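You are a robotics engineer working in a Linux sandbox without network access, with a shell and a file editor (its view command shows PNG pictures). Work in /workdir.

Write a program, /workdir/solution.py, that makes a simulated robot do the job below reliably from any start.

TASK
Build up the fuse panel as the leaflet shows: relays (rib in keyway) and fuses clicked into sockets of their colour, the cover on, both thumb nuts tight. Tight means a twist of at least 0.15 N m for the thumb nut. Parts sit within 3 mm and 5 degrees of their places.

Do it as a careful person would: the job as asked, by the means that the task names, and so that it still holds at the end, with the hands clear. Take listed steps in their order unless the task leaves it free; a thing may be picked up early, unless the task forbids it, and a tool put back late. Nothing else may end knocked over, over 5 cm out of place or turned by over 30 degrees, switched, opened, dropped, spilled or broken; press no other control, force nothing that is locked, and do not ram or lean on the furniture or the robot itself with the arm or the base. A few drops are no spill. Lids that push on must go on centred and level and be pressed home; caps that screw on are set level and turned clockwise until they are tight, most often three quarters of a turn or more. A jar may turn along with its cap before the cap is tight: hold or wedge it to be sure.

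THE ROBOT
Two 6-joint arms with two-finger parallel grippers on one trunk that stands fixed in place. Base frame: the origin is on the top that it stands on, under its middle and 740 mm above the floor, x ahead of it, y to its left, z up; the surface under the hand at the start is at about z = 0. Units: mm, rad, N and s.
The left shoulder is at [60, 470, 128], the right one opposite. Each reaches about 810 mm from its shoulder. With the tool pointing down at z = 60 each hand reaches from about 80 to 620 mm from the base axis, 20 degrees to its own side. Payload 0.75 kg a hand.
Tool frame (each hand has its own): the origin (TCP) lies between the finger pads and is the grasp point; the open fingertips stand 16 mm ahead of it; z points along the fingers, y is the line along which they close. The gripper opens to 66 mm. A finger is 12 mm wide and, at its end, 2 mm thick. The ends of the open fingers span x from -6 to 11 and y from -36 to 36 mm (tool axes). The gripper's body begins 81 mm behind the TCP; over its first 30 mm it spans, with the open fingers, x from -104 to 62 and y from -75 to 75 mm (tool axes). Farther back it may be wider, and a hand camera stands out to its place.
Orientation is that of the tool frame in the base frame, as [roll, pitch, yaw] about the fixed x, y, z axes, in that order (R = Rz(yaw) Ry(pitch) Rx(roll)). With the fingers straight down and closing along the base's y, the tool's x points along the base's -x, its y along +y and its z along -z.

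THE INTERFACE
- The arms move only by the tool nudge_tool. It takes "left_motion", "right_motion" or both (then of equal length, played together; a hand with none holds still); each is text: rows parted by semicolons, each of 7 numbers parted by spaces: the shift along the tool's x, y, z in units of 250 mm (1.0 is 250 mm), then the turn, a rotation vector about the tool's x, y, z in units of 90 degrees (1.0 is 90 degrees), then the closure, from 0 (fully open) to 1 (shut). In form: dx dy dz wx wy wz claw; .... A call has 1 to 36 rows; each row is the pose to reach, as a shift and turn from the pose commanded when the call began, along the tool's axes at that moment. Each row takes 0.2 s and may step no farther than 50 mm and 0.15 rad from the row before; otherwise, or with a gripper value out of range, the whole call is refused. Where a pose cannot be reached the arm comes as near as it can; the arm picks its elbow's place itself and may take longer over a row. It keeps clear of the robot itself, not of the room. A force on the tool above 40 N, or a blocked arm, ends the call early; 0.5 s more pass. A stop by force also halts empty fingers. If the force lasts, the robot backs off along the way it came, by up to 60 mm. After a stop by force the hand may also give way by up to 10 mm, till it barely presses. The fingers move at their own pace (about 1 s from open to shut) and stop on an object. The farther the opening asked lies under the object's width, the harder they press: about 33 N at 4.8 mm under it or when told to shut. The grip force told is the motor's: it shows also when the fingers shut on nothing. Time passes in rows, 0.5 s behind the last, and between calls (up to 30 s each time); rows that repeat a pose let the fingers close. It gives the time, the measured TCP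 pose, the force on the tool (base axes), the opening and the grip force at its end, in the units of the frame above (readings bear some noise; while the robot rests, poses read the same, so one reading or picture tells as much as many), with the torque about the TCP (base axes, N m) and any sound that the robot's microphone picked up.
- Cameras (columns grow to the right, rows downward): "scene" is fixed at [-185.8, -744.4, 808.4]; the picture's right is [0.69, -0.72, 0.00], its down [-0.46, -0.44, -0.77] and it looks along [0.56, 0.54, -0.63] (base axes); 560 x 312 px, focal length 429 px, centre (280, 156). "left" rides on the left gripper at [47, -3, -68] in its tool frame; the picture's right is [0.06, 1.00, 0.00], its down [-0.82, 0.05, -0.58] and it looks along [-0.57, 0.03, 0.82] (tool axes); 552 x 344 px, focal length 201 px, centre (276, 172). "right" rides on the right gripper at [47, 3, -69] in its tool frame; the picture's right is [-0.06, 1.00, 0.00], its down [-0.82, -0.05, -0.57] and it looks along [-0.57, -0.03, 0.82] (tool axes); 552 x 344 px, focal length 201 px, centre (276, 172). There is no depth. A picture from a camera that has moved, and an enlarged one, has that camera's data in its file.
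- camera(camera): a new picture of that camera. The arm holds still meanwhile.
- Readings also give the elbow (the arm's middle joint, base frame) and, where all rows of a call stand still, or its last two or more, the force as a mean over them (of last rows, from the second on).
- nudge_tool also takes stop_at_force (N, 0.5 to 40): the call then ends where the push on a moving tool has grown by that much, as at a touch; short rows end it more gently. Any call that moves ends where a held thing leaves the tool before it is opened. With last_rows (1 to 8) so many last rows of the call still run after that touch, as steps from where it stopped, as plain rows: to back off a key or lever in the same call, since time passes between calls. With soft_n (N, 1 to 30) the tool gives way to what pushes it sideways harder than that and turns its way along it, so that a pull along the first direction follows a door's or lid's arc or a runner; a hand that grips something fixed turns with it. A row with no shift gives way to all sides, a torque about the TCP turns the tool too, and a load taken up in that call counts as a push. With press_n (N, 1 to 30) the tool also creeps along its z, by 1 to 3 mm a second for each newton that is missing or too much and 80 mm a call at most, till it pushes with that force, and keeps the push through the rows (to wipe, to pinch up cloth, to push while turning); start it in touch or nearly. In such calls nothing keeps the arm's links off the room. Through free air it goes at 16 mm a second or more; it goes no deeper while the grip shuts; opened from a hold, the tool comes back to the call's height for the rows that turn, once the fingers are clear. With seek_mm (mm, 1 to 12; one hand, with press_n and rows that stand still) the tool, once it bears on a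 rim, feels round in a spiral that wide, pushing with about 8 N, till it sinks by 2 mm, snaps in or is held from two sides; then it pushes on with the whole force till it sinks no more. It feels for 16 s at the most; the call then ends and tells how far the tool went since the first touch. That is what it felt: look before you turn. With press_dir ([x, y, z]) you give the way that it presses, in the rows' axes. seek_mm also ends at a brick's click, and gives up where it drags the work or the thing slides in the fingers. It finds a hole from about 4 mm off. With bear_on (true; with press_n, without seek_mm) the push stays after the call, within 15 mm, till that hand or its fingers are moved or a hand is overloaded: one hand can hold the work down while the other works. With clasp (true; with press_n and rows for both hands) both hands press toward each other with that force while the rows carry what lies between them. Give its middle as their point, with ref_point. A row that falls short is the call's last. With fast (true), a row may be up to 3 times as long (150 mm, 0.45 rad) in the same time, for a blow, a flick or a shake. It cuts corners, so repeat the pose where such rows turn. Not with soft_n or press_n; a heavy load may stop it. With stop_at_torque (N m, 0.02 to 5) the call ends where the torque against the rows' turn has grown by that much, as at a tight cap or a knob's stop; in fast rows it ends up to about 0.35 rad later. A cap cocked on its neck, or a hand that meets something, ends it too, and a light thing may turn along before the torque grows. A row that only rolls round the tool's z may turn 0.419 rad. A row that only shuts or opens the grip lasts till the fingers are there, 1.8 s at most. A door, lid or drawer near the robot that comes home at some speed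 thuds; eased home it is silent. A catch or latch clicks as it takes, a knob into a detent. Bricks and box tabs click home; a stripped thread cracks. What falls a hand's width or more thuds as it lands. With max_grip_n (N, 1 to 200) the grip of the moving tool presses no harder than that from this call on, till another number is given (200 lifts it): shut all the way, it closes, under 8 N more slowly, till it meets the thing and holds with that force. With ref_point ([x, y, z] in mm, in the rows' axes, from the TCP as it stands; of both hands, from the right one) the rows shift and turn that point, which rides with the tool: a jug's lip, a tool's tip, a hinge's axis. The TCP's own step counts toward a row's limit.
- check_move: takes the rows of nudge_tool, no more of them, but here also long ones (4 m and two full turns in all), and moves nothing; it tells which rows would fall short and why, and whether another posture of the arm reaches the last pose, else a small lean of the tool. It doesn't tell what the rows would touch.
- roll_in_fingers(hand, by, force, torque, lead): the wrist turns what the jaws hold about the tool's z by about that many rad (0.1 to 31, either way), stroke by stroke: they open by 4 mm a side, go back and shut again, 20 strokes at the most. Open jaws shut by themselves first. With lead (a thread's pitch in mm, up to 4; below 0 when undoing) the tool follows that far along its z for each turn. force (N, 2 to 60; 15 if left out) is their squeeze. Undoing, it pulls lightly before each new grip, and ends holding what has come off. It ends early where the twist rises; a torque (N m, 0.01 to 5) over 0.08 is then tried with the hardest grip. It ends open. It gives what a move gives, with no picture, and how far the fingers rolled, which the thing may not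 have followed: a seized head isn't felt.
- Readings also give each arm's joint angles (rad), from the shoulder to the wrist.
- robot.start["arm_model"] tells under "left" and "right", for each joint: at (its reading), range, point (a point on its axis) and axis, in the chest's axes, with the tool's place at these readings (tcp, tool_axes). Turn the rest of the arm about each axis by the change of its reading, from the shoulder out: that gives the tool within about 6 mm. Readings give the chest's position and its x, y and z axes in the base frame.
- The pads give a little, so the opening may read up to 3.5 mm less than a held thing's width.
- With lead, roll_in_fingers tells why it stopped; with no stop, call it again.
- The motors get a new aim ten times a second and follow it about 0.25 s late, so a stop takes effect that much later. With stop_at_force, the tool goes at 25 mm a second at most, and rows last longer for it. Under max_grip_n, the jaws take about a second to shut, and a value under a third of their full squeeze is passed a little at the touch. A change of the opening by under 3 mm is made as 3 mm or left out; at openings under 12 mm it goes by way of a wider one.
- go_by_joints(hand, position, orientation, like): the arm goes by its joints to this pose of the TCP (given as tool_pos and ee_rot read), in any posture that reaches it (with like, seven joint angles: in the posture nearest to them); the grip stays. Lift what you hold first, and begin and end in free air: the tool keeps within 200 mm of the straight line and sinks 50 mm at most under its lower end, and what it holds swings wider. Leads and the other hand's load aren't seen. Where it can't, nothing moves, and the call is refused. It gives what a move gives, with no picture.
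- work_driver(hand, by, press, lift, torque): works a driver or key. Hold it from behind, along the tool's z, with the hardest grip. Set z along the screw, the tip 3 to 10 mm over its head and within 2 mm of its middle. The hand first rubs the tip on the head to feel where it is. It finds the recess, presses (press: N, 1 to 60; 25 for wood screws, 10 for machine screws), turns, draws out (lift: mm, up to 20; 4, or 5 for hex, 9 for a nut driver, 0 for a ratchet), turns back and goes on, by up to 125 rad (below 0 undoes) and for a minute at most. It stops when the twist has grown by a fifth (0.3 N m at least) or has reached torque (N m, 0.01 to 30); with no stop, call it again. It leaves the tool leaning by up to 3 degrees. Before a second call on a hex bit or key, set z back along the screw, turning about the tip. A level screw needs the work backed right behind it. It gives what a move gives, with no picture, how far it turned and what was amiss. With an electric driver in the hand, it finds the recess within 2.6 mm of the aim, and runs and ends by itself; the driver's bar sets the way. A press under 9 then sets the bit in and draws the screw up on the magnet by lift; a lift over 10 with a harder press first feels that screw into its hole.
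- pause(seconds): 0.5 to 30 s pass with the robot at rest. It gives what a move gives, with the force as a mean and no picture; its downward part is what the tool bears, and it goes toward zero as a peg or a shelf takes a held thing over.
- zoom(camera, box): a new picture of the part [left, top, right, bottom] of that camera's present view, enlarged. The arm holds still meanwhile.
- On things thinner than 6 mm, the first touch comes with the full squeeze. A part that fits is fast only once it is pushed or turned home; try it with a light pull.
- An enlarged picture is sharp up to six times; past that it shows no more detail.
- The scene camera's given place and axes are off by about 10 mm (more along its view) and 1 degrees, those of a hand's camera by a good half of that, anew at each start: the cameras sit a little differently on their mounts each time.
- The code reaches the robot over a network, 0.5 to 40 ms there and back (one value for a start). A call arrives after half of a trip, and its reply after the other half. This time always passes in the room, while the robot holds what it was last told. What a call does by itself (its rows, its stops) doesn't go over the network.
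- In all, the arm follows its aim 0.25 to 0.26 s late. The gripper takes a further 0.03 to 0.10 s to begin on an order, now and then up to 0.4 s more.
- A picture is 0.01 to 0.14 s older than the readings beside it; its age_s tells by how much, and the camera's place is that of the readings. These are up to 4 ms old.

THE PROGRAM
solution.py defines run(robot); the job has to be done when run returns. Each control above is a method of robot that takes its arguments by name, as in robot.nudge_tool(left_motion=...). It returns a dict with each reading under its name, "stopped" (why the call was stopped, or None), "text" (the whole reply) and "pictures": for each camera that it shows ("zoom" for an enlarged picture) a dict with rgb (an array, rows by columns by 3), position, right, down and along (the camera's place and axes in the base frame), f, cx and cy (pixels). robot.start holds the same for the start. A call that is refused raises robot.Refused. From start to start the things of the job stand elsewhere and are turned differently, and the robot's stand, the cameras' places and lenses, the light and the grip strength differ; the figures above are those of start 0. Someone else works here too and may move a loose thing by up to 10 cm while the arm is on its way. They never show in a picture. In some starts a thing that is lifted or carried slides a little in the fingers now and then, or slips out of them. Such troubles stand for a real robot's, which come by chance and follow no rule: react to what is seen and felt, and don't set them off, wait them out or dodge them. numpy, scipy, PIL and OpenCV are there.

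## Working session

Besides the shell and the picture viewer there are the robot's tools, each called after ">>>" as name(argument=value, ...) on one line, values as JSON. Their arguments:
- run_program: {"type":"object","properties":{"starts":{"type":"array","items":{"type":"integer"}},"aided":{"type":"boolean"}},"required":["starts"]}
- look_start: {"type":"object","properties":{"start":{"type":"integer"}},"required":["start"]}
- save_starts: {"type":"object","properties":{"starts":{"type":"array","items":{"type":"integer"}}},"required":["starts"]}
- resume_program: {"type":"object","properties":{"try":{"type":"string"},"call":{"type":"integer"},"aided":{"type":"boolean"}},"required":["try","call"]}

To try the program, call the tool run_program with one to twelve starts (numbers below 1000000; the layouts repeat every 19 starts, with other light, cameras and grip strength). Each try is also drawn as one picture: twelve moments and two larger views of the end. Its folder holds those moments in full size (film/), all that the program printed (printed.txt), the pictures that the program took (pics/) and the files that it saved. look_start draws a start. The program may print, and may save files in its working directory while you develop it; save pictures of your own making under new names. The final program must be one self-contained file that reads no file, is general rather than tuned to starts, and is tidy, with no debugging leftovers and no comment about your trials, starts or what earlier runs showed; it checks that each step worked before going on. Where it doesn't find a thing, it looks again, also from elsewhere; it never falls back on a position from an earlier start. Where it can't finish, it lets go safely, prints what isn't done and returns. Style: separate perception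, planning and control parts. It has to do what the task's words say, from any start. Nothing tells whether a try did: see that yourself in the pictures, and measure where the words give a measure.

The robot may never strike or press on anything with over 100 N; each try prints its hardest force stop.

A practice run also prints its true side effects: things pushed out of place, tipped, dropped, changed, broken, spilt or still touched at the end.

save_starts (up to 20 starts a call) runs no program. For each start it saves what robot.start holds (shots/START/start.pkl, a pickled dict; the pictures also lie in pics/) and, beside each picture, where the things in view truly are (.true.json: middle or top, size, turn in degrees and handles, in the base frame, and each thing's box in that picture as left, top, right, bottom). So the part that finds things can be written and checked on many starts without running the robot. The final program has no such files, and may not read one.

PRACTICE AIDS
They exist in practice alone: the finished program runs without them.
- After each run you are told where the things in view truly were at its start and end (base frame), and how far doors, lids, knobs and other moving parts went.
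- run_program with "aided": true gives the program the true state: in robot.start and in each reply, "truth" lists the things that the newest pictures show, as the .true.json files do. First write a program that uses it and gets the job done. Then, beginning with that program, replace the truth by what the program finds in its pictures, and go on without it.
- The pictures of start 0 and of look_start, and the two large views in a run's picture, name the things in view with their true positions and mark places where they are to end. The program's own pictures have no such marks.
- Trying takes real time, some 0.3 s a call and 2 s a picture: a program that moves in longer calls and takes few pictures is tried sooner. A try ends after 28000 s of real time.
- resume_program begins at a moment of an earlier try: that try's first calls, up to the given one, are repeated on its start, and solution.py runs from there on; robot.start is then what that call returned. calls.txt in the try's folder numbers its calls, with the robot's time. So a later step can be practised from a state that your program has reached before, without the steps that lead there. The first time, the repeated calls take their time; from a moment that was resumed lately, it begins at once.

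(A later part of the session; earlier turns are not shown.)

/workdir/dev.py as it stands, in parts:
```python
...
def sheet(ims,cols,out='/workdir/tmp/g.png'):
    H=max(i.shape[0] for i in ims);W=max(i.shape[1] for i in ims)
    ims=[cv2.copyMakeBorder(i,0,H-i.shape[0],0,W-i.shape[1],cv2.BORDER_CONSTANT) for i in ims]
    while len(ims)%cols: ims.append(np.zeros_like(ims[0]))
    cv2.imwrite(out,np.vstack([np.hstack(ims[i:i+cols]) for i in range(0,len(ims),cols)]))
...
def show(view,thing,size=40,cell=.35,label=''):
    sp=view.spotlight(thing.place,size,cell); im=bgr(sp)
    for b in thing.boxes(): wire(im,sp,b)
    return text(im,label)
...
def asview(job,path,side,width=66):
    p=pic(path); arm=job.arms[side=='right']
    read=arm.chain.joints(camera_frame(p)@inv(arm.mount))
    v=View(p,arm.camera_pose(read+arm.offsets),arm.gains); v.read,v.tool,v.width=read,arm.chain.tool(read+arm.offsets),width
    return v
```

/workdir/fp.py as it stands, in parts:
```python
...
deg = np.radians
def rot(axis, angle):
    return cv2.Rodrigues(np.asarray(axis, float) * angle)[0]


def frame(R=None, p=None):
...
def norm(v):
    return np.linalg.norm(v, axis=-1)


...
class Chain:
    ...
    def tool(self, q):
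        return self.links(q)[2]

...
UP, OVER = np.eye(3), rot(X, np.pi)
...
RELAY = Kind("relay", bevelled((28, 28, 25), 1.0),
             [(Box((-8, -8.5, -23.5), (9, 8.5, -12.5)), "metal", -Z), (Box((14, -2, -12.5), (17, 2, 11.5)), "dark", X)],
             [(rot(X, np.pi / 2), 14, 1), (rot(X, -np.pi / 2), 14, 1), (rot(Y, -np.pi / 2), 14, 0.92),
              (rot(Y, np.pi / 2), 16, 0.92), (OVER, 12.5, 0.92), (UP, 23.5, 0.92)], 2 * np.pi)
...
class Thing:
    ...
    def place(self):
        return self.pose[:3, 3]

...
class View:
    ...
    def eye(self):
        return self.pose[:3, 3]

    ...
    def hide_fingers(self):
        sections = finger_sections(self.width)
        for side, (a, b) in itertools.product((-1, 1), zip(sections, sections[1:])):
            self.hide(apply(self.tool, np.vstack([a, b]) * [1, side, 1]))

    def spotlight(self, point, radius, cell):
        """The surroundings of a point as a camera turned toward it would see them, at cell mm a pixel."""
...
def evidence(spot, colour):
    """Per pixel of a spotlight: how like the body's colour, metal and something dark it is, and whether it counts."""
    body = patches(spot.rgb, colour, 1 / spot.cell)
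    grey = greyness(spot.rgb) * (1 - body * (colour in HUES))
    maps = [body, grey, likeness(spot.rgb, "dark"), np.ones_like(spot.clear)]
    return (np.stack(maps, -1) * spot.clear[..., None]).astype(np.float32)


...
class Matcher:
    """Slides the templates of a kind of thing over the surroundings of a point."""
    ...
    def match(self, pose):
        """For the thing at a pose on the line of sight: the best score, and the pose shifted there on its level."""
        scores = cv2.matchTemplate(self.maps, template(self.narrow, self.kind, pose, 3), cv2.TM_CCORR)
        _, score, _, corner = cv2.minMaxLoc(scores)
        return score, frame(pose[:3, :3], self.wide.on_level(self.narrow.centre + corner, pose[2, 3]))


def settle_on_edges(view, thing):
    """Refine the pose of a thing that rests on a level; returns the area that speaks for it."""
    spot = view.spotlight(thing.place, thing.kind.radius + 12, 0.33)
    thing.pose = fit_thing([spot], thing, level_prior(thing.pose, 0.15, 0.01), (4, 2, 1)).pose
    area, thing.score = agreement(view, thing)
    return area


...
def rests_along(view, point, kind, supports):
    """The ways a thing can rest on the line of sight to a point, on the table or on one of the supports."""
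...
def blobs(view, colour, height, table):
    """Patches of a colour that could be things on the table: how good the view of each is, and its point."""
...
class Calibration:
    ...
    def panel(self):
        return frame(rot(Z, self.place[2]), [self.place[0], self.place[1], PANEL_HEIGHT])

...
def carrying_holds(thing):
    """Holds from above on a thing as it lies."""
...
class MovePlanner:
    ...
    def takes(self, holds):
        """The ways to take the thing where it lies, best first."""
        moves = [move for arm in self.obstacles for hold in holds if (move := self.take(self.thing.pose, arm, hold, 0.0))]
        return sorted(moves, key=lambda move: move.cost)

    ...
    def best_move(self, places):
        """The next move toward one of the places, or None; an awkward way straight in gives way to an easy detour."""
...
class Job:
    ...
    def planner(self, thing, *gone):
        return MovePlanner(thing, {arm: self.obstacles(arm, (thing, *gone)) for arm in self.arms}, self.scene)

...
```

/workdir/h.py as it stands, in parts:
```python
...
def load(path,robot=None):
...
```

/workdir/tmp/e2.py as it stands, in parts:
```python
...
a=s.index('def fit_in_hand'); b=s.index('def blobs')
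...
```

View /workdir/tmp/a.png

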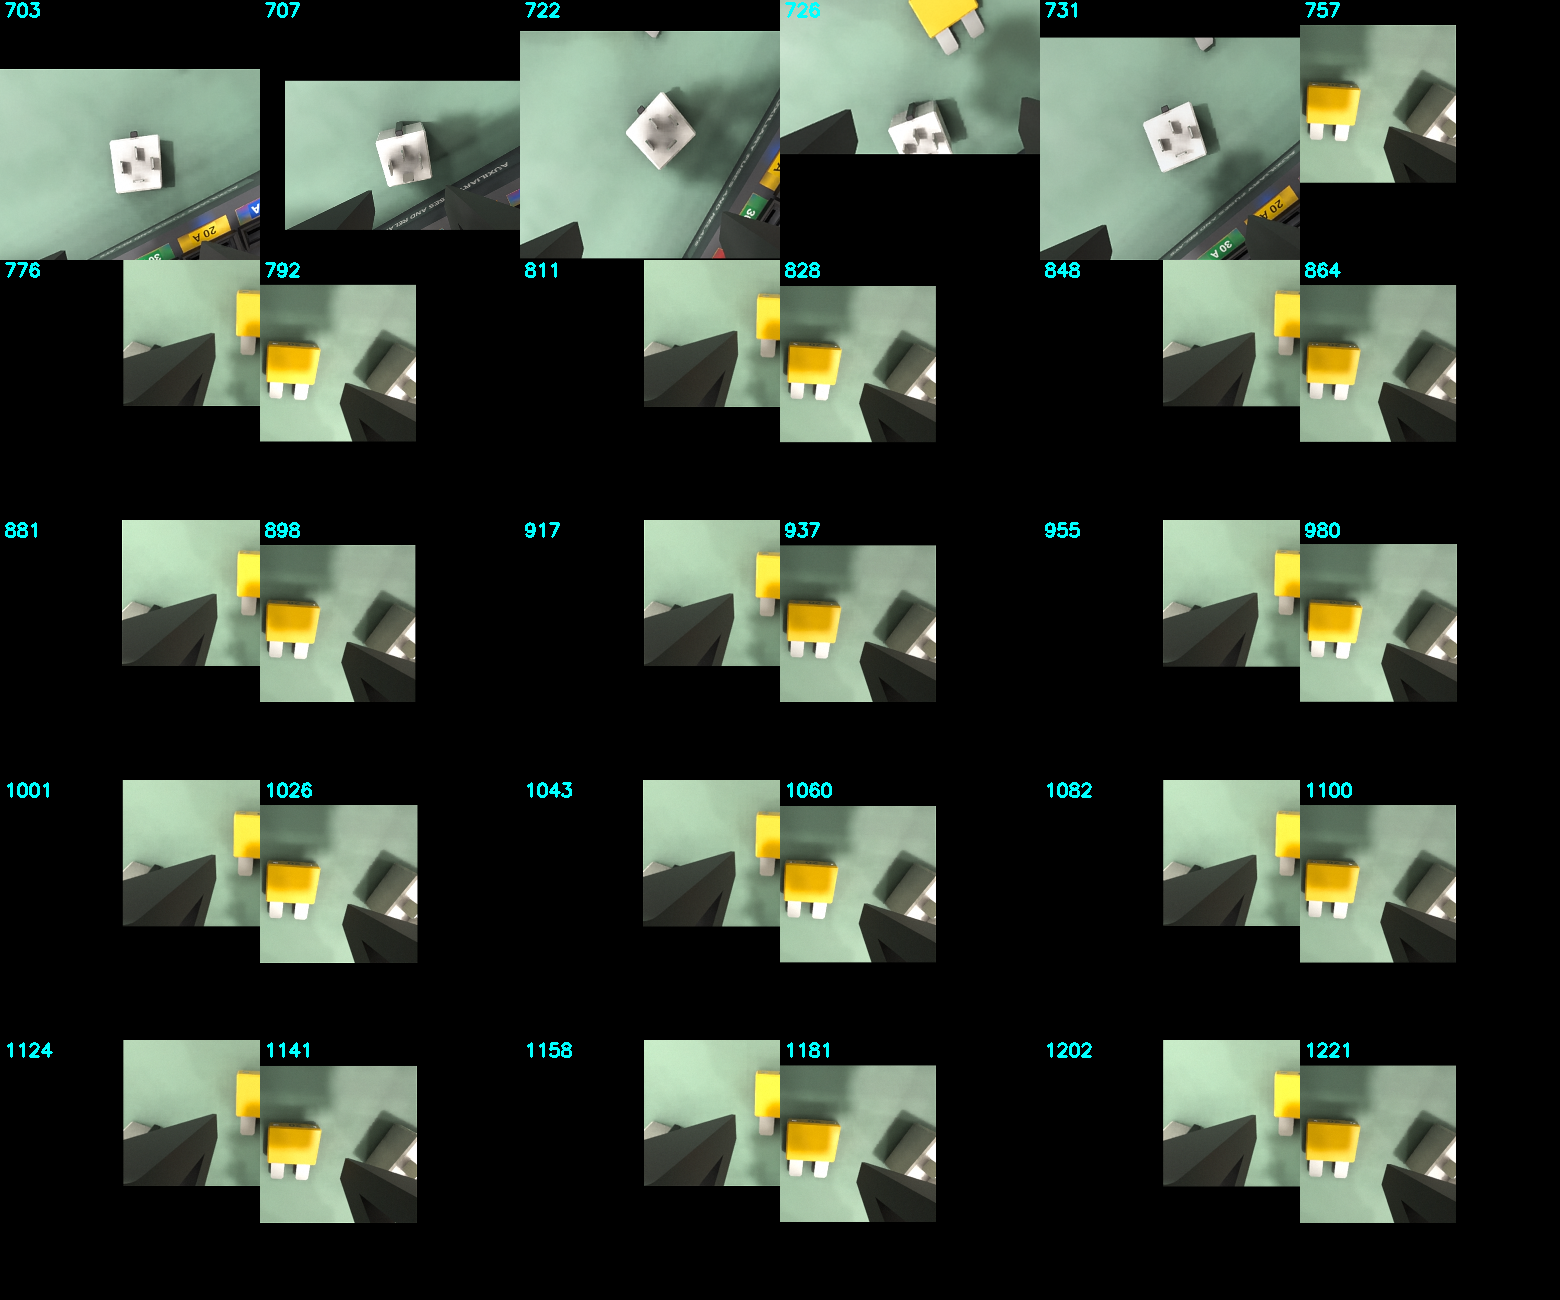

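```bash
cd /workdir && cat src/7_moves.py; cat src/6_planning.py
```

```text
# ---- how to take a part and where to bring it

HOVER = 42.0
RUN_UP = -18 * X  # a seat is approached from this side


class Hold:
    """A way to hold a thing, in its frame: the fingers close along `axis`, point along `approach` and end at `tip`."""

    def __init__(self, kind, axis, approach, tip, cost):
        along = kind.visible @ axis
        self.axis, self.width, self.cost = axis, np.ptp(along), cost
        R = np.column_stack([np.cross(axis, approach), axis, approach])
        self.tool = frame(R, tip + axis * (along.min() + along.max()) / 2 - R @ TIP)


def top_holds(kind, axes, leans, height):
    """Holds from the part's top, with the fingertips at a height in it. The slanted ones also reach a lying part."""
    holds = []
    for axis, way, lean in itertools.product(axes, (1, -1), sorted({*deg(leans), *-deg(leans)}, key=abs)):
        approach, side = rot(way * axis, lean) @ -Z, np.cross(Z, axis)
        deepest = abs(side) @ kind.size / 2 - 1.3 - 5.1 * np.cos(lean)
        sideways = min(2.5 * abs(np.sin(lean)), deepest if abs(lean) > 0.3 else 0)
        holds.append(Hold(kind, way * axis, approach, side * np.sign(approach @ side) * sideways + height * Z, 0.0))
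    return holds


# Deep holds stand a hard pull; fitting holds leave room for the socket and the neighbours.
DEEP_HOLDS = {kind: top_holds(kind, [axis], [33, 40, 47], -4.5) for kind, axis in ((FUSE, Y), (RELAY, X))}
FITTING_HOLDS = {kind: top_holds(kind, [X, Y], [0, 15, 28, 35, 41, 47], 2.6) for kind in (FUSE, RELAY)}
FITTING_HOLDS[COVER] = [Hold(COVER, axis, rot(axis, lean) @ -Z, -5 * Z, 2 * abs(lean))
                        for axis in (X, -X) for lean in deg([0, 12, -12, 25, -25, 38, -38])]
FITTING_HOLDS[NUT] = [Hold(NUT, axis, -Z, np.cross(Z, axis) * TIP[0] - 4.5 * Z, 0.0)
                      for axis in (rot(Z, turn) @ X for turn in deg(np.arange(0, 360, 15)))]


def carrying_holds(thing):
    """Holds from above on a thing as it lies."""
    axes = np.vstack([np.eye(3), -np.eye(3)])
    down = axes[np.argmin(axes @ thing.pose[2, :3])]
    half = abs(down) @ thing.kind.size / 2
    holds = []
    for axis, lean in itertools.product(axes[abs(axes @ down) < 0.5], deg([0, 20, -20, 38, -38, 52, -52])):
        approach, across = rot(axis, lean) @ down, np.cross(axis, down)
        deep = min(half - 1.3 - 5.1 * abs(np.sin(lean)), 5)
        depths = [(deep, 0)] + ([(9 - half, 0.5)] if half > 10 and not axis[2] else [])
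        for (depth, cost), shift in itertools.product(depths, (0, 6, -6)):
            tip = depth * down + (shift + 3 * np.sin(lean)) * across
            holds.append(Hold(thing.kind, axis, approach, tip, cost + abs(shift) / 15 + abs(lean) / 3 + abs(axis[2]) * 1.2))
    return holds


def lowest_tip(R):
    """The point of the shut fingertips that touches first when the tool comes down turned by R."""
    return TIP - np.clip(R[2] * 8, -1, 1) * [5.1, 2, 0]


def from_above(tool):
    return tool[2, 2] < -0.5 and abs(tool[2, 1]) < 0.35


def access(arm, tool, obstacles, widths, ease):
    """The widest of the openings with which the hand can come down to a pose, and a cost for tightness; or None.

    ease is how far the joints have to stay from their limits.
    """
    low = arm.chain.joints(tool)
    if arm.chain.slack(low) < ease:
        return None
    high = arm.chain.joints(shifted(tool, HOVER * Z))
    slack = min(arm.chain.slack(low), arm.chain.slack(high))
    if slack < ease or abs(high - low).max() > 0.5:
        return None
    for width in widths:
        hand = hand_points(width)
        if room(arm.chain, low, obstacles, hand, 8.0) > 0 and room(arm.chain, high, obstacles, hand, 8.0) > 3:
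            clear = obstacles.clearance(apply(tool, hand[0]), hand[1], 8.0)
            return width, 1 / (0.5 + clear) + 0.04 / (0.04 + slack) + (widths[0] - width) / 8
    return None


def touches(point, obstacles, ease):
    """Ways to set the shut fingertips on a point, as cost, arm and tool pose; upright ones cost least."""
    found, leans = [], deg([0, 12, -12, 27, -27, 45])
    for heading, lean, aside in itertools.product(deg(np.arange(0, 360, 30)), leans, leans[:5]):
        R = rot(Z, heading) @ DOWN @ rot(X, aside) @ rot(Y, lean)
        tool = frame(R, point - R @ lowest_tip(R))
        for arm in obstacles:
            if free := access(arm, tool, obstacles[arm], [0], ease):
                found.append((free[1] + 3 * np.hypot(lean, aside), arm, tool))
    return sorted(found, key=lambda one: one[0])


class Move:
    """Take a thing with an arm and a hold, and bring it to a pose: a seat in `place`, or else a spot on the table.

    support is the pose at which the other hand holds down what the thing is drawn out of.
    """

    def __init__(self, thing, arm, hold, opening, cost):
        self.thing, self.arm, self.hold, self.opening, self.cost = thing, arm, hold, opening, cost
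        self.goal = self.place = self.support = None

    def to(self, goal, place, cost):
        move = copy.copy(self)
        move.goal, move.place, move.cost = goal, place, self.cost + cost
        return move


def cheapest(moves):
    return min(moves, key=lambda move: move.cost, default=None)


class MovePlanner:
    """Plans the moves of one thing. obstacles holds, for each arm, everything but that thing."""

    def __init__(self, thing, obstacles, scene):
        self.thing, self.obstacles, self.scene = thing, obstacles, scene

    def take(self, pose, arm, hold, ease=0.2):
        """The start of a move for the thing at a pose on the table, or None."""
        tool = pose @ hold.tool
        found = from_above(tool) and access(arm, tool, self.obstacles[arm], hold.width + np.array([14, 9, 5]), ease)
        if not found:
            return None
        cost = found[1] + hold.cost + max(0, tool[2, 2] + 0.65) * 8 + self.scene.distrust(tool)
        return Move(self.thing, arm, hold, found[0], cost)

    def takes(self, holds):
        """The ways to take the thing where it lies, best first."""
        moves = [move for arm in self.obstacles for hold in holds if (move := self.take(self.thing.pose, arm, hold, 0.0))]
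        return sorted(moves, key=lambda move: move.cost)

    def best_seat(self, arm, hold, places):
        """Seat, place and cost for the part in that hold, or None."""
        seats = []
        for place in places:
            for seat in place.seats(self.scene.panel):
                tool = seat @ hold.tool
                if found := access(arm, shifted(tool, place.started * Z), self.obstacles[arm], [hold.width + 3], 0.1):
                    cramped = into_body(arm, shifted(tool, RUN_UP + HOVER * Z), found[0]) / 4
                    seats.append((seat, place, found[1] + 1 + hold.tool[2, 2] + cramped + self.scene.distrust(tool)))
        return min(seats, key=lambda one: one[2], default=None)

    def straight_in(self, places):
        """The best move that ends in one of the places, or None."""
        return cheapest(take.to(*seat) for take in self.takes(FITTING_HOLDS[self.thing.kind])
                        if (seat := self.best_seat(take.arm, take.hold, places)))

    def out_of_rack(self, rack):
        """The best move from a rack to a free spot, with the other hand on the rack; or None."""
        inner, top = rack.kind.size[:2] / 2 - 12, RACK_HEIGHT / 2 + 2
        supports = sorted(((cost + norm(spot - self.thing.place) / 15, arm, tool)
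                           for spot in Box((*-inner, top), (*inner, top), rack.pose).skin(24)
                           for cost, arm, tool in touches(spot, self.obstacles, 0.1)[::3]), key=lambda one: one[0])
        takes = []
        for take in self.takes(DEEP_HOLDS[self.thing.kind]):
            chain, grasp = take.arm.chain, self.thing.pose @ take.hold.tool
            swept = [chain.joints(rocked(shifted(grasp, up * Z), way)) for up in (0, 25) for way in (-1, 1)]
            taker = Obstacles(box for q in swept for box in arm_boxes(chain, q, take.hold.width))
            for cost, arm, tool in supports:
                if arm is not take.arm and access(arm, tool, taker, [0], 0.1):
                    take.support, take.cost = tool, take.cost + cost
                    takes.append(take)
                    break
        return self.lay_down(self.resting_poses(24), takes) if takes else None

    @functools.cache
    def free_spots(self, count):
        """Free patches of the table with their costs; roomy patches near the panel are best."""
        obstacles = next(iter(self.obstacles.values()))
        grid = [np.array([x, y, 10.0]) for x in range(90, 500, 20) for y in range(-400, 460, 20)]
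        rated = [(norm(spot - self.scene.panel[:3, 3]) / 12 - clear, spot) for spot in grid
                 if (clear := obstacles.clearance(spot[None], 0, 65)) > 34 and norm(spot - self.thing.place) > 30]
        spots = []
        for cost, spot in sorted(rated, key=lambda one: one[0]):
            if len(spots) < count and all(norm(spot - other) > 50 for _, other in spots):
                spots.append((cost / 30 + 1.5, spot))
        return spots

    def resting_poses(self, count):
        rests = [(R, height) for R, height, odds in self.thing.kind.rests if odds == 1]
        rests += [(rot(Y, -np.pi / 2), 4.5)] if self.thing.kind is FUSE else []
        return [(cost, frame(rot(Z, yaw) @ R, [spot[0], spot[1], height]))
                for cost, spot in self.free_spots(count) for R, height in rests for yaw in deg(np.arange(0, 360, 30))]

    def lay_down(self, poses, takes=None):
        """The best move that ends at one of the poses (cost, pose), or None."""
        moves, poses = [], sorted(poses, key=lambda one: one[0])
        for take in takes or self.takes(carrying_holds(self.thing))[:24]:
            for cost, pose in poses:
                if moves and take.cost + cost > cheapest(moves).cost:
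                    break
                if put := self.take(pose, take.arm, take.hold):
                    moves.append(take.to(pose, None, cost + put.cost - take.hold.cost))
        return cheapest(moves)

    def to_stage(self, places):
        """The best move to a spot from which the part can go straight into one of the places, or None."""
        seats = {(arm, hold): seat[2] for arm in self.obstacles for hold in FITTING_HOLDS[self.thing.kind]
                 if (seat := self.best_seat(arm, hold, places))}
        stages = []
        for cost, pose in self.resting_poses(24):
            onward = [take.cost + seats[option] for option in seats if (take := self.take(pose, *option))]
            if onward:
                stages.append((cost + min(onward) - 0.1 * len(onward), pose))
        return self.lay_down(stages)

    def into_the_open(self):
        """The best move to a free spot, if possible one within reach of both arms; or None."""
        return self.lay_down([(cost + abs(pose[1, 3]) / 150, pose) for cost, pose in self.resting_poses(24)[::2]])

    def best_move(self, places):
        """The next move toward one of the places, or None; an awkward way straight in gives way to an easy detour."""
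        rack = self.scene.rack_around(self.thing)
        if rack and (supported := self.out_of_rack(rack)):
            return supported
        direct = self.straight_in(places)
        if direct and direct.cost < 3:
            return direct
        detour = self.to_stage(places)
        if direct and not (detour and detour.cost + 1 < direct.cost):
            return direct
        return detour or self.into_the_open()

    def drag(self):
        """How to slide the thing, with shut fingertips on its top, to where it can be taken: arm, tool pose, shift."""
        place, obstacles = self.thing.place, next(iter(self.obstacles.values()))
        top = np.r_[place[:2], self.thing.top]
        tight = min(obstacles.clearance(place[None]), 14) - 1
        shifts = []
        for length, turn in itertools.product((20, 40, 65, 95), deg(np.arange(0, 360, 15))):
            shift = rot(Z, turn) @ X * length
            if obstacles.clearance(place + np.linspace(0, 1, 12)[:, None] * shift) > tight:
                shifts.append((length / 6 - obstacles.clearance((place + shift)[None], 0, 45), shift))
        ways = touches(top, self.obstacles, 0.03)[:60]
        for _, shift in sorted(shifts, key=lambda one: one[0]):
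            for _, arm, tool in ways:
                along = (shifted(tool, share * shift) for share in (1, 0.75, 0.5, 0.25))
                if all(access(arm, pose, self.obstacles[arm], [0], 0.03) for pose in along):
                    return arm, tool, shift
        return None


def free_place(arm, obstacles, scene):
    """A pose on a free patch of the table at which the arm can let go of its load."""
    load = arm.load
    held = (arm.pose @ load.pose)[:3, :3]
    rests = [(rot(Z, turn) @ R @ rot(Z, spin), height) for R, height, _ in load.kind.rests
             for turn in deg(np.arange(0, 360, 30)) for spin in (0, np.pi) if spin == 0 or load.kind is FUSE]
    rests.sort(key=lambda rest: rest[1] / 10 + gap(frame(rest[0]), frame(held))[1] / 3)
    planner = MovePlanner(Thing(load.kind, load.colour, arm.pose @ load.pose), {arm: obstacles}, scene)
    for R, height in rests:
        for _, spot in planner.free_spots(16):
            pose = frame(R, [spot[0], spot[1], height])
            tool = pose @ inv(load.pose)
            if from_above(tool) and not scene.distrust(tool):
                if access(arm, shifted(tool, 2 * Z), obstacles, [arm.width + 12], 0.1):
                    return pose
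    raise Trouble(f"there is no place for the {load}")


# ======================================================================================
# Planning
# ======================================================================================

class Obstacles:
    """Boxes that the arms have to keep clear of."""

    def __init__(self, boxes):
        self.boxes = list(boxes)
        self.turns = np.array([box.pose[:3, :3] for box in self.boxes], np.float32)
        self.centres = np.array([box.pose[:3, 3] for box in self.boxes], np.float32)
        self.halves = np.array([box.half for box in self.boxes], np.float32)
        self.extents = np.einsum("bij,bj->bi", abs(self.turns), self.halves)

    def clearance(self, points, radii=0.0, limit=30.0):
        """The least distance from the balls to a box, at most limit; negative if they overlap."""
        reach = np.max(radii) + limit
        near = ((self.centres + self.extents > points.min(0) - reach)
                & (self.centres - self.extents < points.max(0) + reach)).all(1)
        if not near.any():
            return limit
        local = (points.astype(np.float32) - self.centres[near, None]) @ self.turns[near]
        beyond = abs(local) - self.halves[near, None]
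        distance = norm(np.maximum(beyond, 0)) + np.minimum(beyond.max(2), 0)
        return min(float((distance - radii).min()), limit)


def arm_balls(chain, q):
    """Balls that cover the forearm and the wrist."""
    points = chain.links(q)[0]
    return points[2] + np.linspace(0, 1, 8)[:, None] * (points[3] - points[2]), 45.0


def room(chain, q, obstacles, hand, limit=30.0):
    """Clearance of the hand (points and radii) and the forearm from the obstacles and the table."""
    points, radii = apply(chain.tool(q), hand[0]), hand[1]
    return min(obstacles.clearance(points, radii, limit), float((points[:, 2] - radii).min()) + 1.0,
               obstacles.clearance(*arm_balls(chain, q), limit))


BODY = Obstacles(robot_boxes())


def into_body(arm, tool, width):
    """How far the arm at a pose reaches into the margin around the robot's body, which goes by the joints as read."""
    return -room(arm.chain, arm.chain.joints(tool) - arm.offsets, BODY, hand_points(width), 0.0)


def route(chain, start, goal, obstacles, hand):
    """Joint angles to pass through from start to goal, or None. Tight ends may stay as tight as they are."""
    ends = [(chain.tool(q)[:3, 3], room(chain, q, obstacles, hand) - 2) for q in (start, goal)]
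    chance = np.random.default_rng(0)

    def free(a, b, wanted):
        count = int(np.sum(abs(b - a) * [650, 650, 500, 220, 220, 110]) / 25) + 1
        for k in sorted(range(1, count + 1), key=lambda k: -(k & -k)):
            q = a + (b - a) * k / count
            at = chain.tool(q)[:3, 3]
            needed = min(wanted, *(tight + 0.1 * max(norm(at - end) - 20, 0) for end, tight in ends))
            if room(chain, q, obstacles, hand) < needed:
                return False
        return True

    def raised(q, height, stray):
        lifted = chain.joints(shifted(chain.tool(q), height * np.r_[stray * chance.uniform(-1, 1, 2), 1]))
        if chain.slack(lifted) > 0 and abs(lifted - q).max() < 1:
            return lifted
        bend = np.array([0, -1, stray * chance.uniform(0, 1), 0, 0, 0])
        return np.clip(q + bend * height / 450, chain.LOW, chain.HIGH)

    def level(a, b, stray):
        """Joint angles between a and b, with the wrist on a straight or bowed line."""
        first, last = (chain.links(q)[0][3] for q in (a, b))
        bow, pace, steps = stray * chance.uniform(-150, 150, 3) * [1, 1, 0], 3 ** (stray * chance.uniform(-1, 1)), []
        for share in (0.25, 0.5, 0.75):
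            q, wrist = a + (b - a) * share ** pace, first + (last - first) * share + bow * np.sin(np.pi * share)
            points, _, tool = chain.links(q)
            moved = chain.joints(shifted(tool, wrist - points[3]))
            steps.append(moved if chain.slack(moved) > 0 and abs(moved - q).max() < 1.2 else q)
        return steps

    def paths():
        yield [goal]
        for height, stray in itertools.product((50, 80, 120, 170, 230, 290), [0] + [0.4, 1] * 8):
            a, b = raised(start, height, stray), raised(goal, height, stray)
            yield [a, *level(a, b, stray), b, goal]
        for height in (30, 80, 160) * 25:
            a, b = raised(start, height, 0.8), raised(goal, height, 0.8)
            c, d = a + chance.uniform(0, 0.5) * (b - a), b + chance.uniform(0, 0.5) * (a - b)
            c[1:3] = d[1:3] = chance.uniform(-0.8, 0.1), chance.uniform(0.9, 1.9)
            yield [a, c, d, b, goal]

    for wanted in (22, 10, 4):
        for path in paths():
            if all(free(a, b, wanted) for a, b in zip([start] + path, path)):
                return path
    return None


def looking_at(arm, point, distance, heading, lean=0.0, aside=0.0):
    """The tool's pose that shows a point in the clear part of the picture, above the fingertips.

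    With lean and aside zero the camera sees the point from straight above; heading turns the
    hand about the vertical.
    """
    R = rot(Z, heading) @ DOWN @ rot(X, aside) @ rot(Y, lean + deg(10))
    sight = np.array([-np.sin(deg(10)), 0, np.cos(deg(10))])
    return frame(R, np.asarray(point, float) - R @ (arm.mount[:3, 3] + distance * sight))


def viewpoints(arm, point, distances, headings):
    """Reachable joint angles for a look at a point, those that look straightest down and are nearest first."""
    found, now = [], arm.q
    leans = deg([0, -15, 15, -30, 30, -45])
    for (rank, distance), heading, lean, aside in itertools.product(enumerate(distances), headings, leans, leans[:5]):
        q = arm.chain.joints(looking_at(arm, point, distance, heading, lean, aside))
        if arm.chain.slack(q) > 0.05:
            found.append((np.hypot(lean, aside) + 0.2 * rank + 0.04 * abs(q - now).sum(), q))
    return [q for _, q in sorted(found, key=lambda one: one[0])]


def arm_boxes(chain, q, width):
    """Boxes around an arm that stands still."""
    points, _, tool = chain.links(q)
    finger = finger_sections(width)
    pieces = [np.vstack([piece, piece * [1, -1, 1]]).reshape(-1, 3)
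              for piece in (finger[:6], finger[5:9], finger[8:11], finger[10:])]
    boxes = [Box(piece.min(0) - 8, piece.max(0) + 8, tool) for piece in pieces + [box.corners() for box in HAND_BODY]]
    for a, b in ((points[0], points[2]), (points[2], points[3])):
        along = (b - a) / norm(b - a)
        across = rot(Z, q[0]) @ Y
        pose = frame(np.column_stack([np.cross(across, along), across, along]), a)
        boxes.append(Box((-60, -50, -40), (60, 50, norm(b - a) + 40), pose))
    return boxes


def calibration_postures(arm, panel, obstacles, count=11):
    """Views of the panel's labels in postures that differ as much as possible."""
    chance, hand, found = np.random.default_rng(1), hand_points(66), []
    for _ in range(500):
        target = apply(panel, [-20, arm.sign * chance.uniform(-10, 50), 0])
        pose = looking_at(arm, target, chance.uniform(170, 300), chance.uniform(-np.pi, np.pi),
                          deg(chance.uniform(-35, 28)), deg(chance.uniform(-22, 22)))
        q = arm.chain.joints(pose)
        if arm.chain.slack(q) > 0.05 and room(arm.chain, q, obstacles, hand) >= 30:
            found.append((q * [2, 2, 2, 1, 1.5, 0.6], q))
    chosen = found[:1]
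    while 0 < len(chosen) < min(count, len(found)):
        chosen.append(max(found, key=lambda one: min(norm(one[0] - other[0]) for other in chosen)))
    return [q for _, q in sorted(chosen, key=lambda one: one[0][5])]
```

```bash
cd /workdir && cat > strip.py <<'E'
import sys,glob,cv2,numpy as np,os
d=sys.argv[1]; a,b=int(sys.argv[2]),int(sys.argv[3]); ims=[]
for f in sorted(glob.glob(d+'/pics/*.png'),key=lambda f:int(os.path.basename(f).split('_')[0])):
    n=int(os.path.basename(f).split('_')[0])
    if a<=n<=b:
        im=cv2.resize(cv2.imread(f),(240,150),interpolation=cv2.INTER_AREA); cv2.putText(im,str(n),(4,16),0,.55,(0,255,255),2); ims.append(im)
print(len(ims)); ims=ims[:63]
while len(ims)%7: ims.append(ims[0]*0)
cv2.imwrite('tmp/a.png',np.vstack([np.hstack(ims[i:i+7]) for i in range(0,len(ims),7)]))
E
python3 strip.py runs/045_start121 130 530; ls -d runs/*start64 runs/*start7; ls runs/035_start64 | grep state | head -3
```

```text
53
runs/019_start7
runs/030_start7
runs/035_start64
state0000.pkl
state0162.pkl
state0166.pkl
```

View /workdir/tmp/a.png

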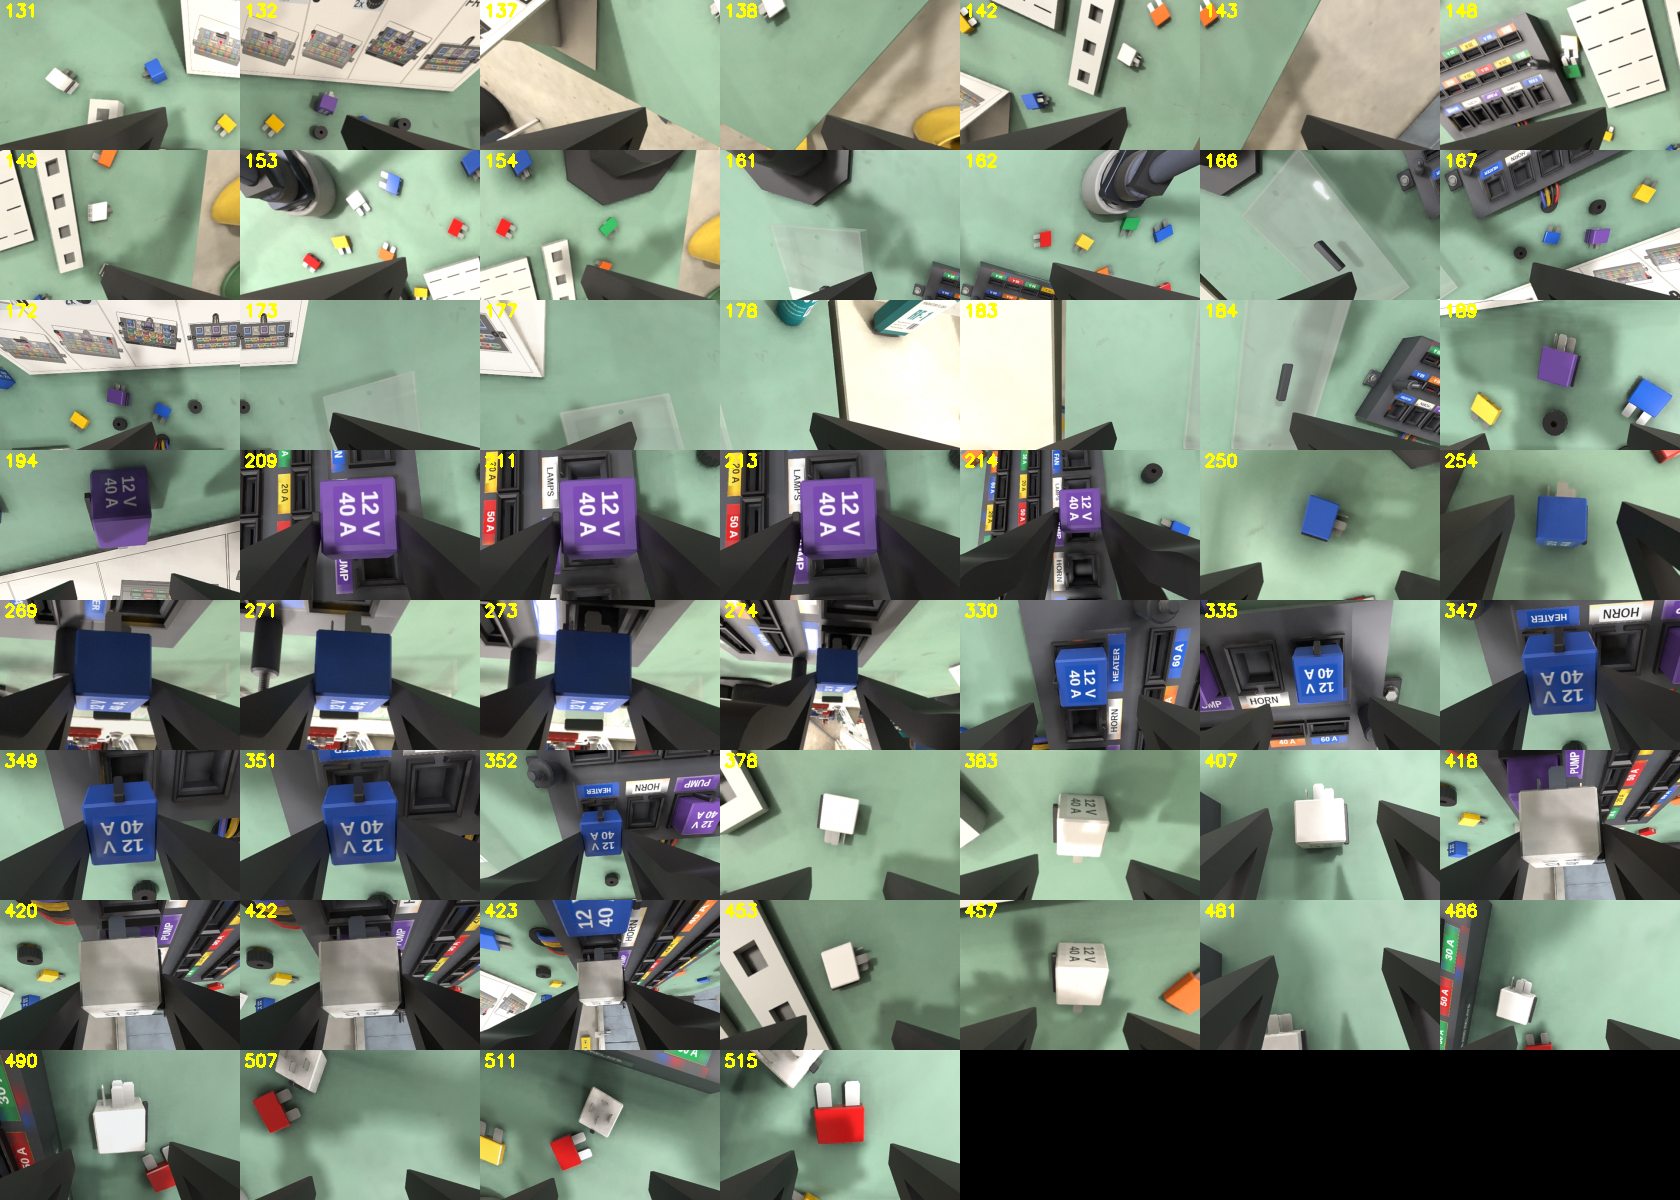

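```bash
cd /workdir && python3 - <<'E'
import cv2,numpy as np
ims=[cv2.imread(f'runs/045_start121/pics/{n}_zoom.png') for n in (250,254,271,486,490,507)]
print([i.shape for i in ims])
ims=[cv2.resize(i,(552,344)) for i in ims]
cv2.imwrite('tmp/a.png',np.vstack([np.hstack(ims[:3]),np.hstack(ims[3:])]))
E
cat > t31.py <<'E'
from h import *
job,n=load('runs/035_start64/state0162.pkl'); sc=job.scene
for a in job.arms:
    for k,v in dict(load=None).items(): setattr(a,k,v)
print(sc.panel[:3,3])
for t in sc.things: print(t,t.place.round())
for p in sc.places[:5]: p.filled=p.fast=True
sc.places[3].filled=sc.places[3].fast=False
sc.things=[t for t in sc.things if t.kind is not RELAY and not(t.colour=='red' and norm(t.place[:2]-[123,-77])<30)]
th=Thing(RELAY,'white',frame(rot(Z,deg(70))@OVER,[146,-47,12.5])); th.checked=True; sc.things.append(th)
job.busy=job.arms[0]
for a in job.arms: print(a.side,a.q,a.home)
for yaw in range(0,360,30):
    th.pose=frame(rot(Z,deg(yaw+10))@OVER,[146,-47,12.5])
    pl=job.planner(th); t=time.time(); tk=pl.takes(carrying_holds(th)); m=pl.best_move([sc.places[3]])
    print(yaw+10,len(tk),{(k.arm.side,tuple(k.hold.axis.astype(int)),int(round(np.degrees(np.arccos(k.hold.tool[2,2]))))) for k in tk} if len(tk)<25 else '', m and (m.goal[:3,3].round(),m.cost),round(time.time()-t,1))
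E
python3 t31.py
```

```text
[(344, 552, 3), (344, 552, 3), (344, 552, 3), (344, 552, 3), (344, 552, 3), (344, 552, 3)]
[275.66 -47.35  34.  ]
orange fuse [155.  85.   5.]
orange fuse [285. 422.   5.]
red fuse [144. 238.   4.]
blue fuse [442. -57.   5.]
green fuse [48. 78.  4.]
yellow fuse [104.  10.   5.]
yellow fuse [434. 113.   5.]
red fuse [122. -69.   4.]
yellow fuse [252. 125.   5.]
green fuse [202. 438.   4.]
green fuse [296. 108.   5.]
white relay [366. 393.  14.]
blue relay [519. 246.  14.]
blue fuse [ 44. 152.   5.]
blue relay [ 56. 295.  14.]
white relay [489. 405.  14.]
dark thumb nut [ 444. -125.   10.]
purple relay [471.  22.  14.]
dark cover [ 331. -374.   47.]
dark thumb nut [421.  28.  10.]
left [ 0.25 -0.56  1.74 -0.    1.71  0.01] [ 0.25 -0.55  1.75  0.    1.7   0.  ]
right [ 0.03 -0.05  1.39 -0.06  1.97 -0.34] [-0.25 -0.55  1.75  0.    1.7   0.  ]
10 153  None 2.4
40 167  None 2.7
70 131  None 2.5
100 156  None 2.4
130 162  None 2.7
160 135  None 2.5
190 156  None 2.4
220 166  None 2.8
250 132  None 2.5
280 154  None 2.5
310 168  None 2.7
340 131  None 2.5
```

View /workdir/tmp/a.png

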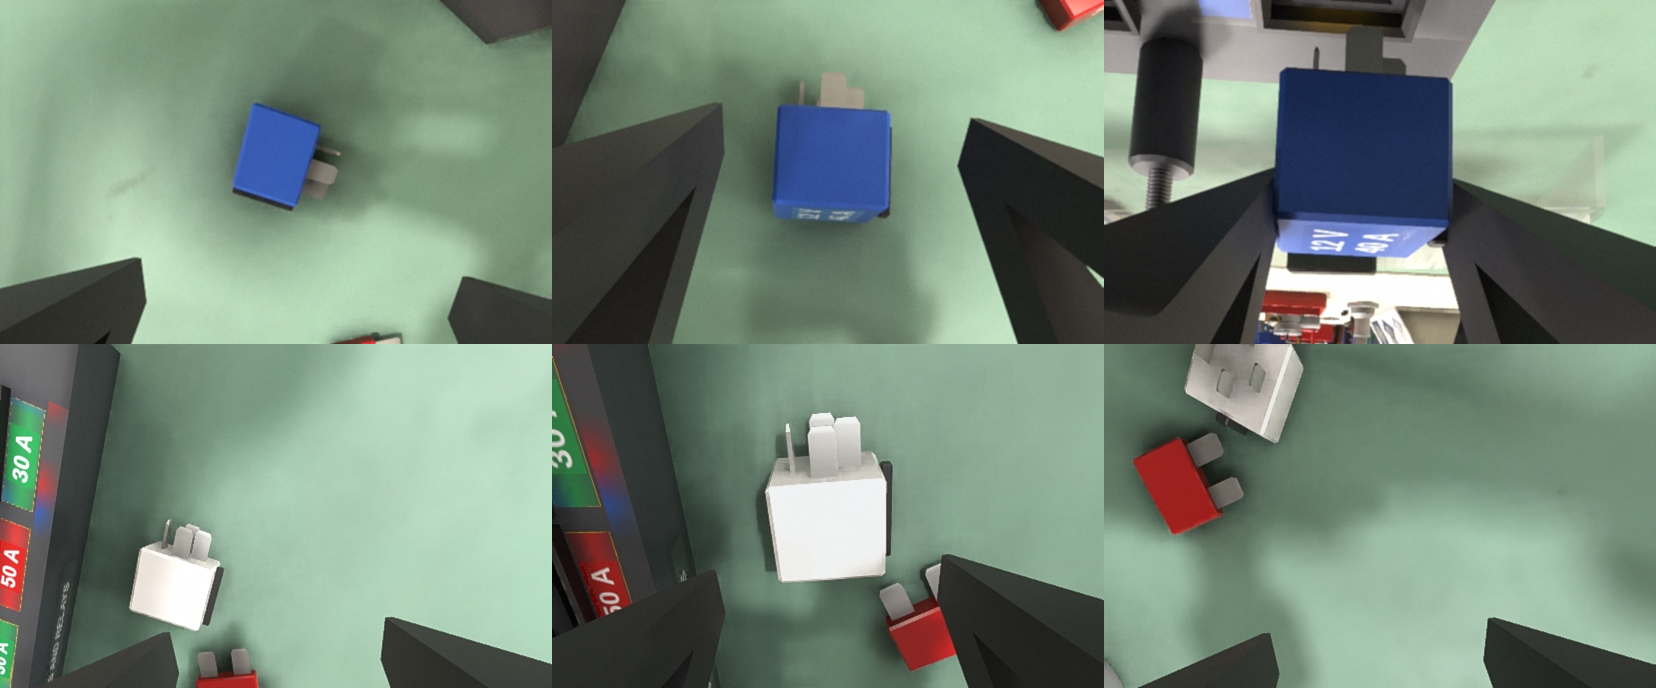

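```bash
cd /workdir && cat > t32.py <<'E'
from h import *
job,n=load('runs/035_start64/state0162.pkl'); sc=job.scene
ims=[]
for n in (250,254):
  for side in ('left',):
    v=asview(job,f'runs/045_start121/pics/{n}_zoom.png',side); v.hide_fingers()
    print(n,side,v.eye.round(),[ (round(q,2),p.round()) for q,p in blobs(v,'blue',9,sc.table)])
    for q,p in blobs(v,'blue',9,sc.table):
        for kind in (RELAY,):
            m=Matcher(v,p,'blue',kind,16)
            for R,middle,odds in rests_along(v,p,kind,()):
                best=sorted((m.match(frame(rot(Z,yaw)@R,middle)) for yaw in np.arange(0,2*np.pi,deg(15))),key=lambda o:-o[0])
                for s,pose in best[:3 if odds==1 else 1]:
                    t=Thing(kind,'blue',pose); a=settle_on_edges(v,t)
                    print('  ',R[2].round(),round(s),round(a),round(t.score,2),t.place.round(1),t.pose[:3,2].round(2),t.pose[:3,0].round(2))
                    if odds==1 and s==best[0][0]: ims.append(show(v,t,35,.2,f'{n} {s:.0f} {a:.0f}'))
        sp=v.spotlight(p,35,.2); ims.append(np.uint8(255*evidence(sp,'blue')[...,:3]))
sheet(ims,3,'tmp/a.png')
E
python3 t32.py
```

```text
250 left [ 54. 300. 202.] [(2.25, array([ 59., 307.,   9.]))]
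   [0. 1. 0.] 516 423 0.72 [ 58.9 304.3  14. ] [-0.96 -0.28 -0.  ] [ 0.28 -0.96 -0.  ]
   [0. 1. 0.] 398 413 0.7 [ 59.7 306.   14. ] [-0.99 -0.13 -0.  ] [ 0.13 -0.99  0.  ]
   [0. 1. 0.] 397 418 0.71 [ 59.2 305.6  14. ] [-0.91 -0.41 -0.  ] [ 0.41 -0.91 -0.  ]
   [ 0. -1.  0.] 488 425 0.73 [ 58.9 304.3  14. ] [-0.96 -0.28 -0.  ] [-0.28  0.96  0.  ]
   [ 0. -1.  0.] 407 336 0.57 [ 59.8 307.   14. ] [0.96 0.28 0.  ] [ 0.28 -0.96 -0.  ]
   [ 0. -1.  0.] 391 397 0.69 [ 59.8 305.6  14. ] [-0.99 -0.13 -0.  ] [-0.13  0.99 -0.  ]
   [1. 0. 0.] 326 269 0.46 [ 58.9 304.3  14. ] [-0.96 -0.28 -0.  ] [-0. -0.  1.]
   [-1.  0.  0.] 523 431 0.8 [ 58.9 304.5  16. ] [-0.96 -0.28 -0.  ] [ 0.  0. -1.]
   [ 0.  0. -1.] 95 75 0.17 [ 60.2 304.5  12.5] [-0. -0. -1.] [ 0.96  0.28 -0.  ]
   [0. 0. 1.] 477 403 0.77 [ 58.  304.8  23.5] [ 0. -0.  1.] [ 0.96  0.27 -0.  ]
254 left [ 27. 288. 151.] [(2.21, array([ 66., 287.,   9.]))]
   [0. 1. 0.] 490 416 0.72 [ 63.1 289.1  14. ] [-0.96 -0.27  0.  ] [ 0.27 -0.96 -0.  ]
   [0. 1. 0.] 422 394 0.7 [ 62.7 287.4  14. ] [-0.89 -0.45 -0.  ] [ 0.45 -0.89 -0.  ]
   [0. 1. 0.] 415 414 0.7 [ 62.5 287.1  14. ] [-1.   -0.09  0.  ] [ 0.09 -1.   -0.  ]
   [ 0. -1.  0.] 477 409 0.66 [ 61.7 285.5  14. ] [-0.96 -0.29 -0.  ] [-0.29  0.96  0.  ]
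   [ 0. -1.  0.] 412 397 0.65 [ 61.7 286.6  14. ] [-1.   -0.04 -0.  ] [-0.04  1.    0.  ]
   [ 0. -1.  0.] 405 366 0.64 [ 61.6 289.9  14. ] [-0.29  0.96 -0.01] [0.96 0.29 0.  ]
   [1. 0. 0.] 293 251 0.41 [ 63.1 289.1  14. ] [-0.96 -0.27  0.  ] [ 0. -0.  1.]
   [-1.  0.  0.] 518 429 0.77 [ 60.7 288.1  16. ] [-0.96 -0.28  0.  ] [ 0.   -0.01 -1.  ]
   [ 0.  0. -1.] 29 32 0.07 [ 63.8 285.5  12.5] [ 0.  0. -1.] [-0.28  0.96  0.  ]
   [0. 0. 1.] 575 451 0.82 [ 59.  286.6  23.5] [0. 0. 1.] [ 0.96  0.27 -0.  ]
```

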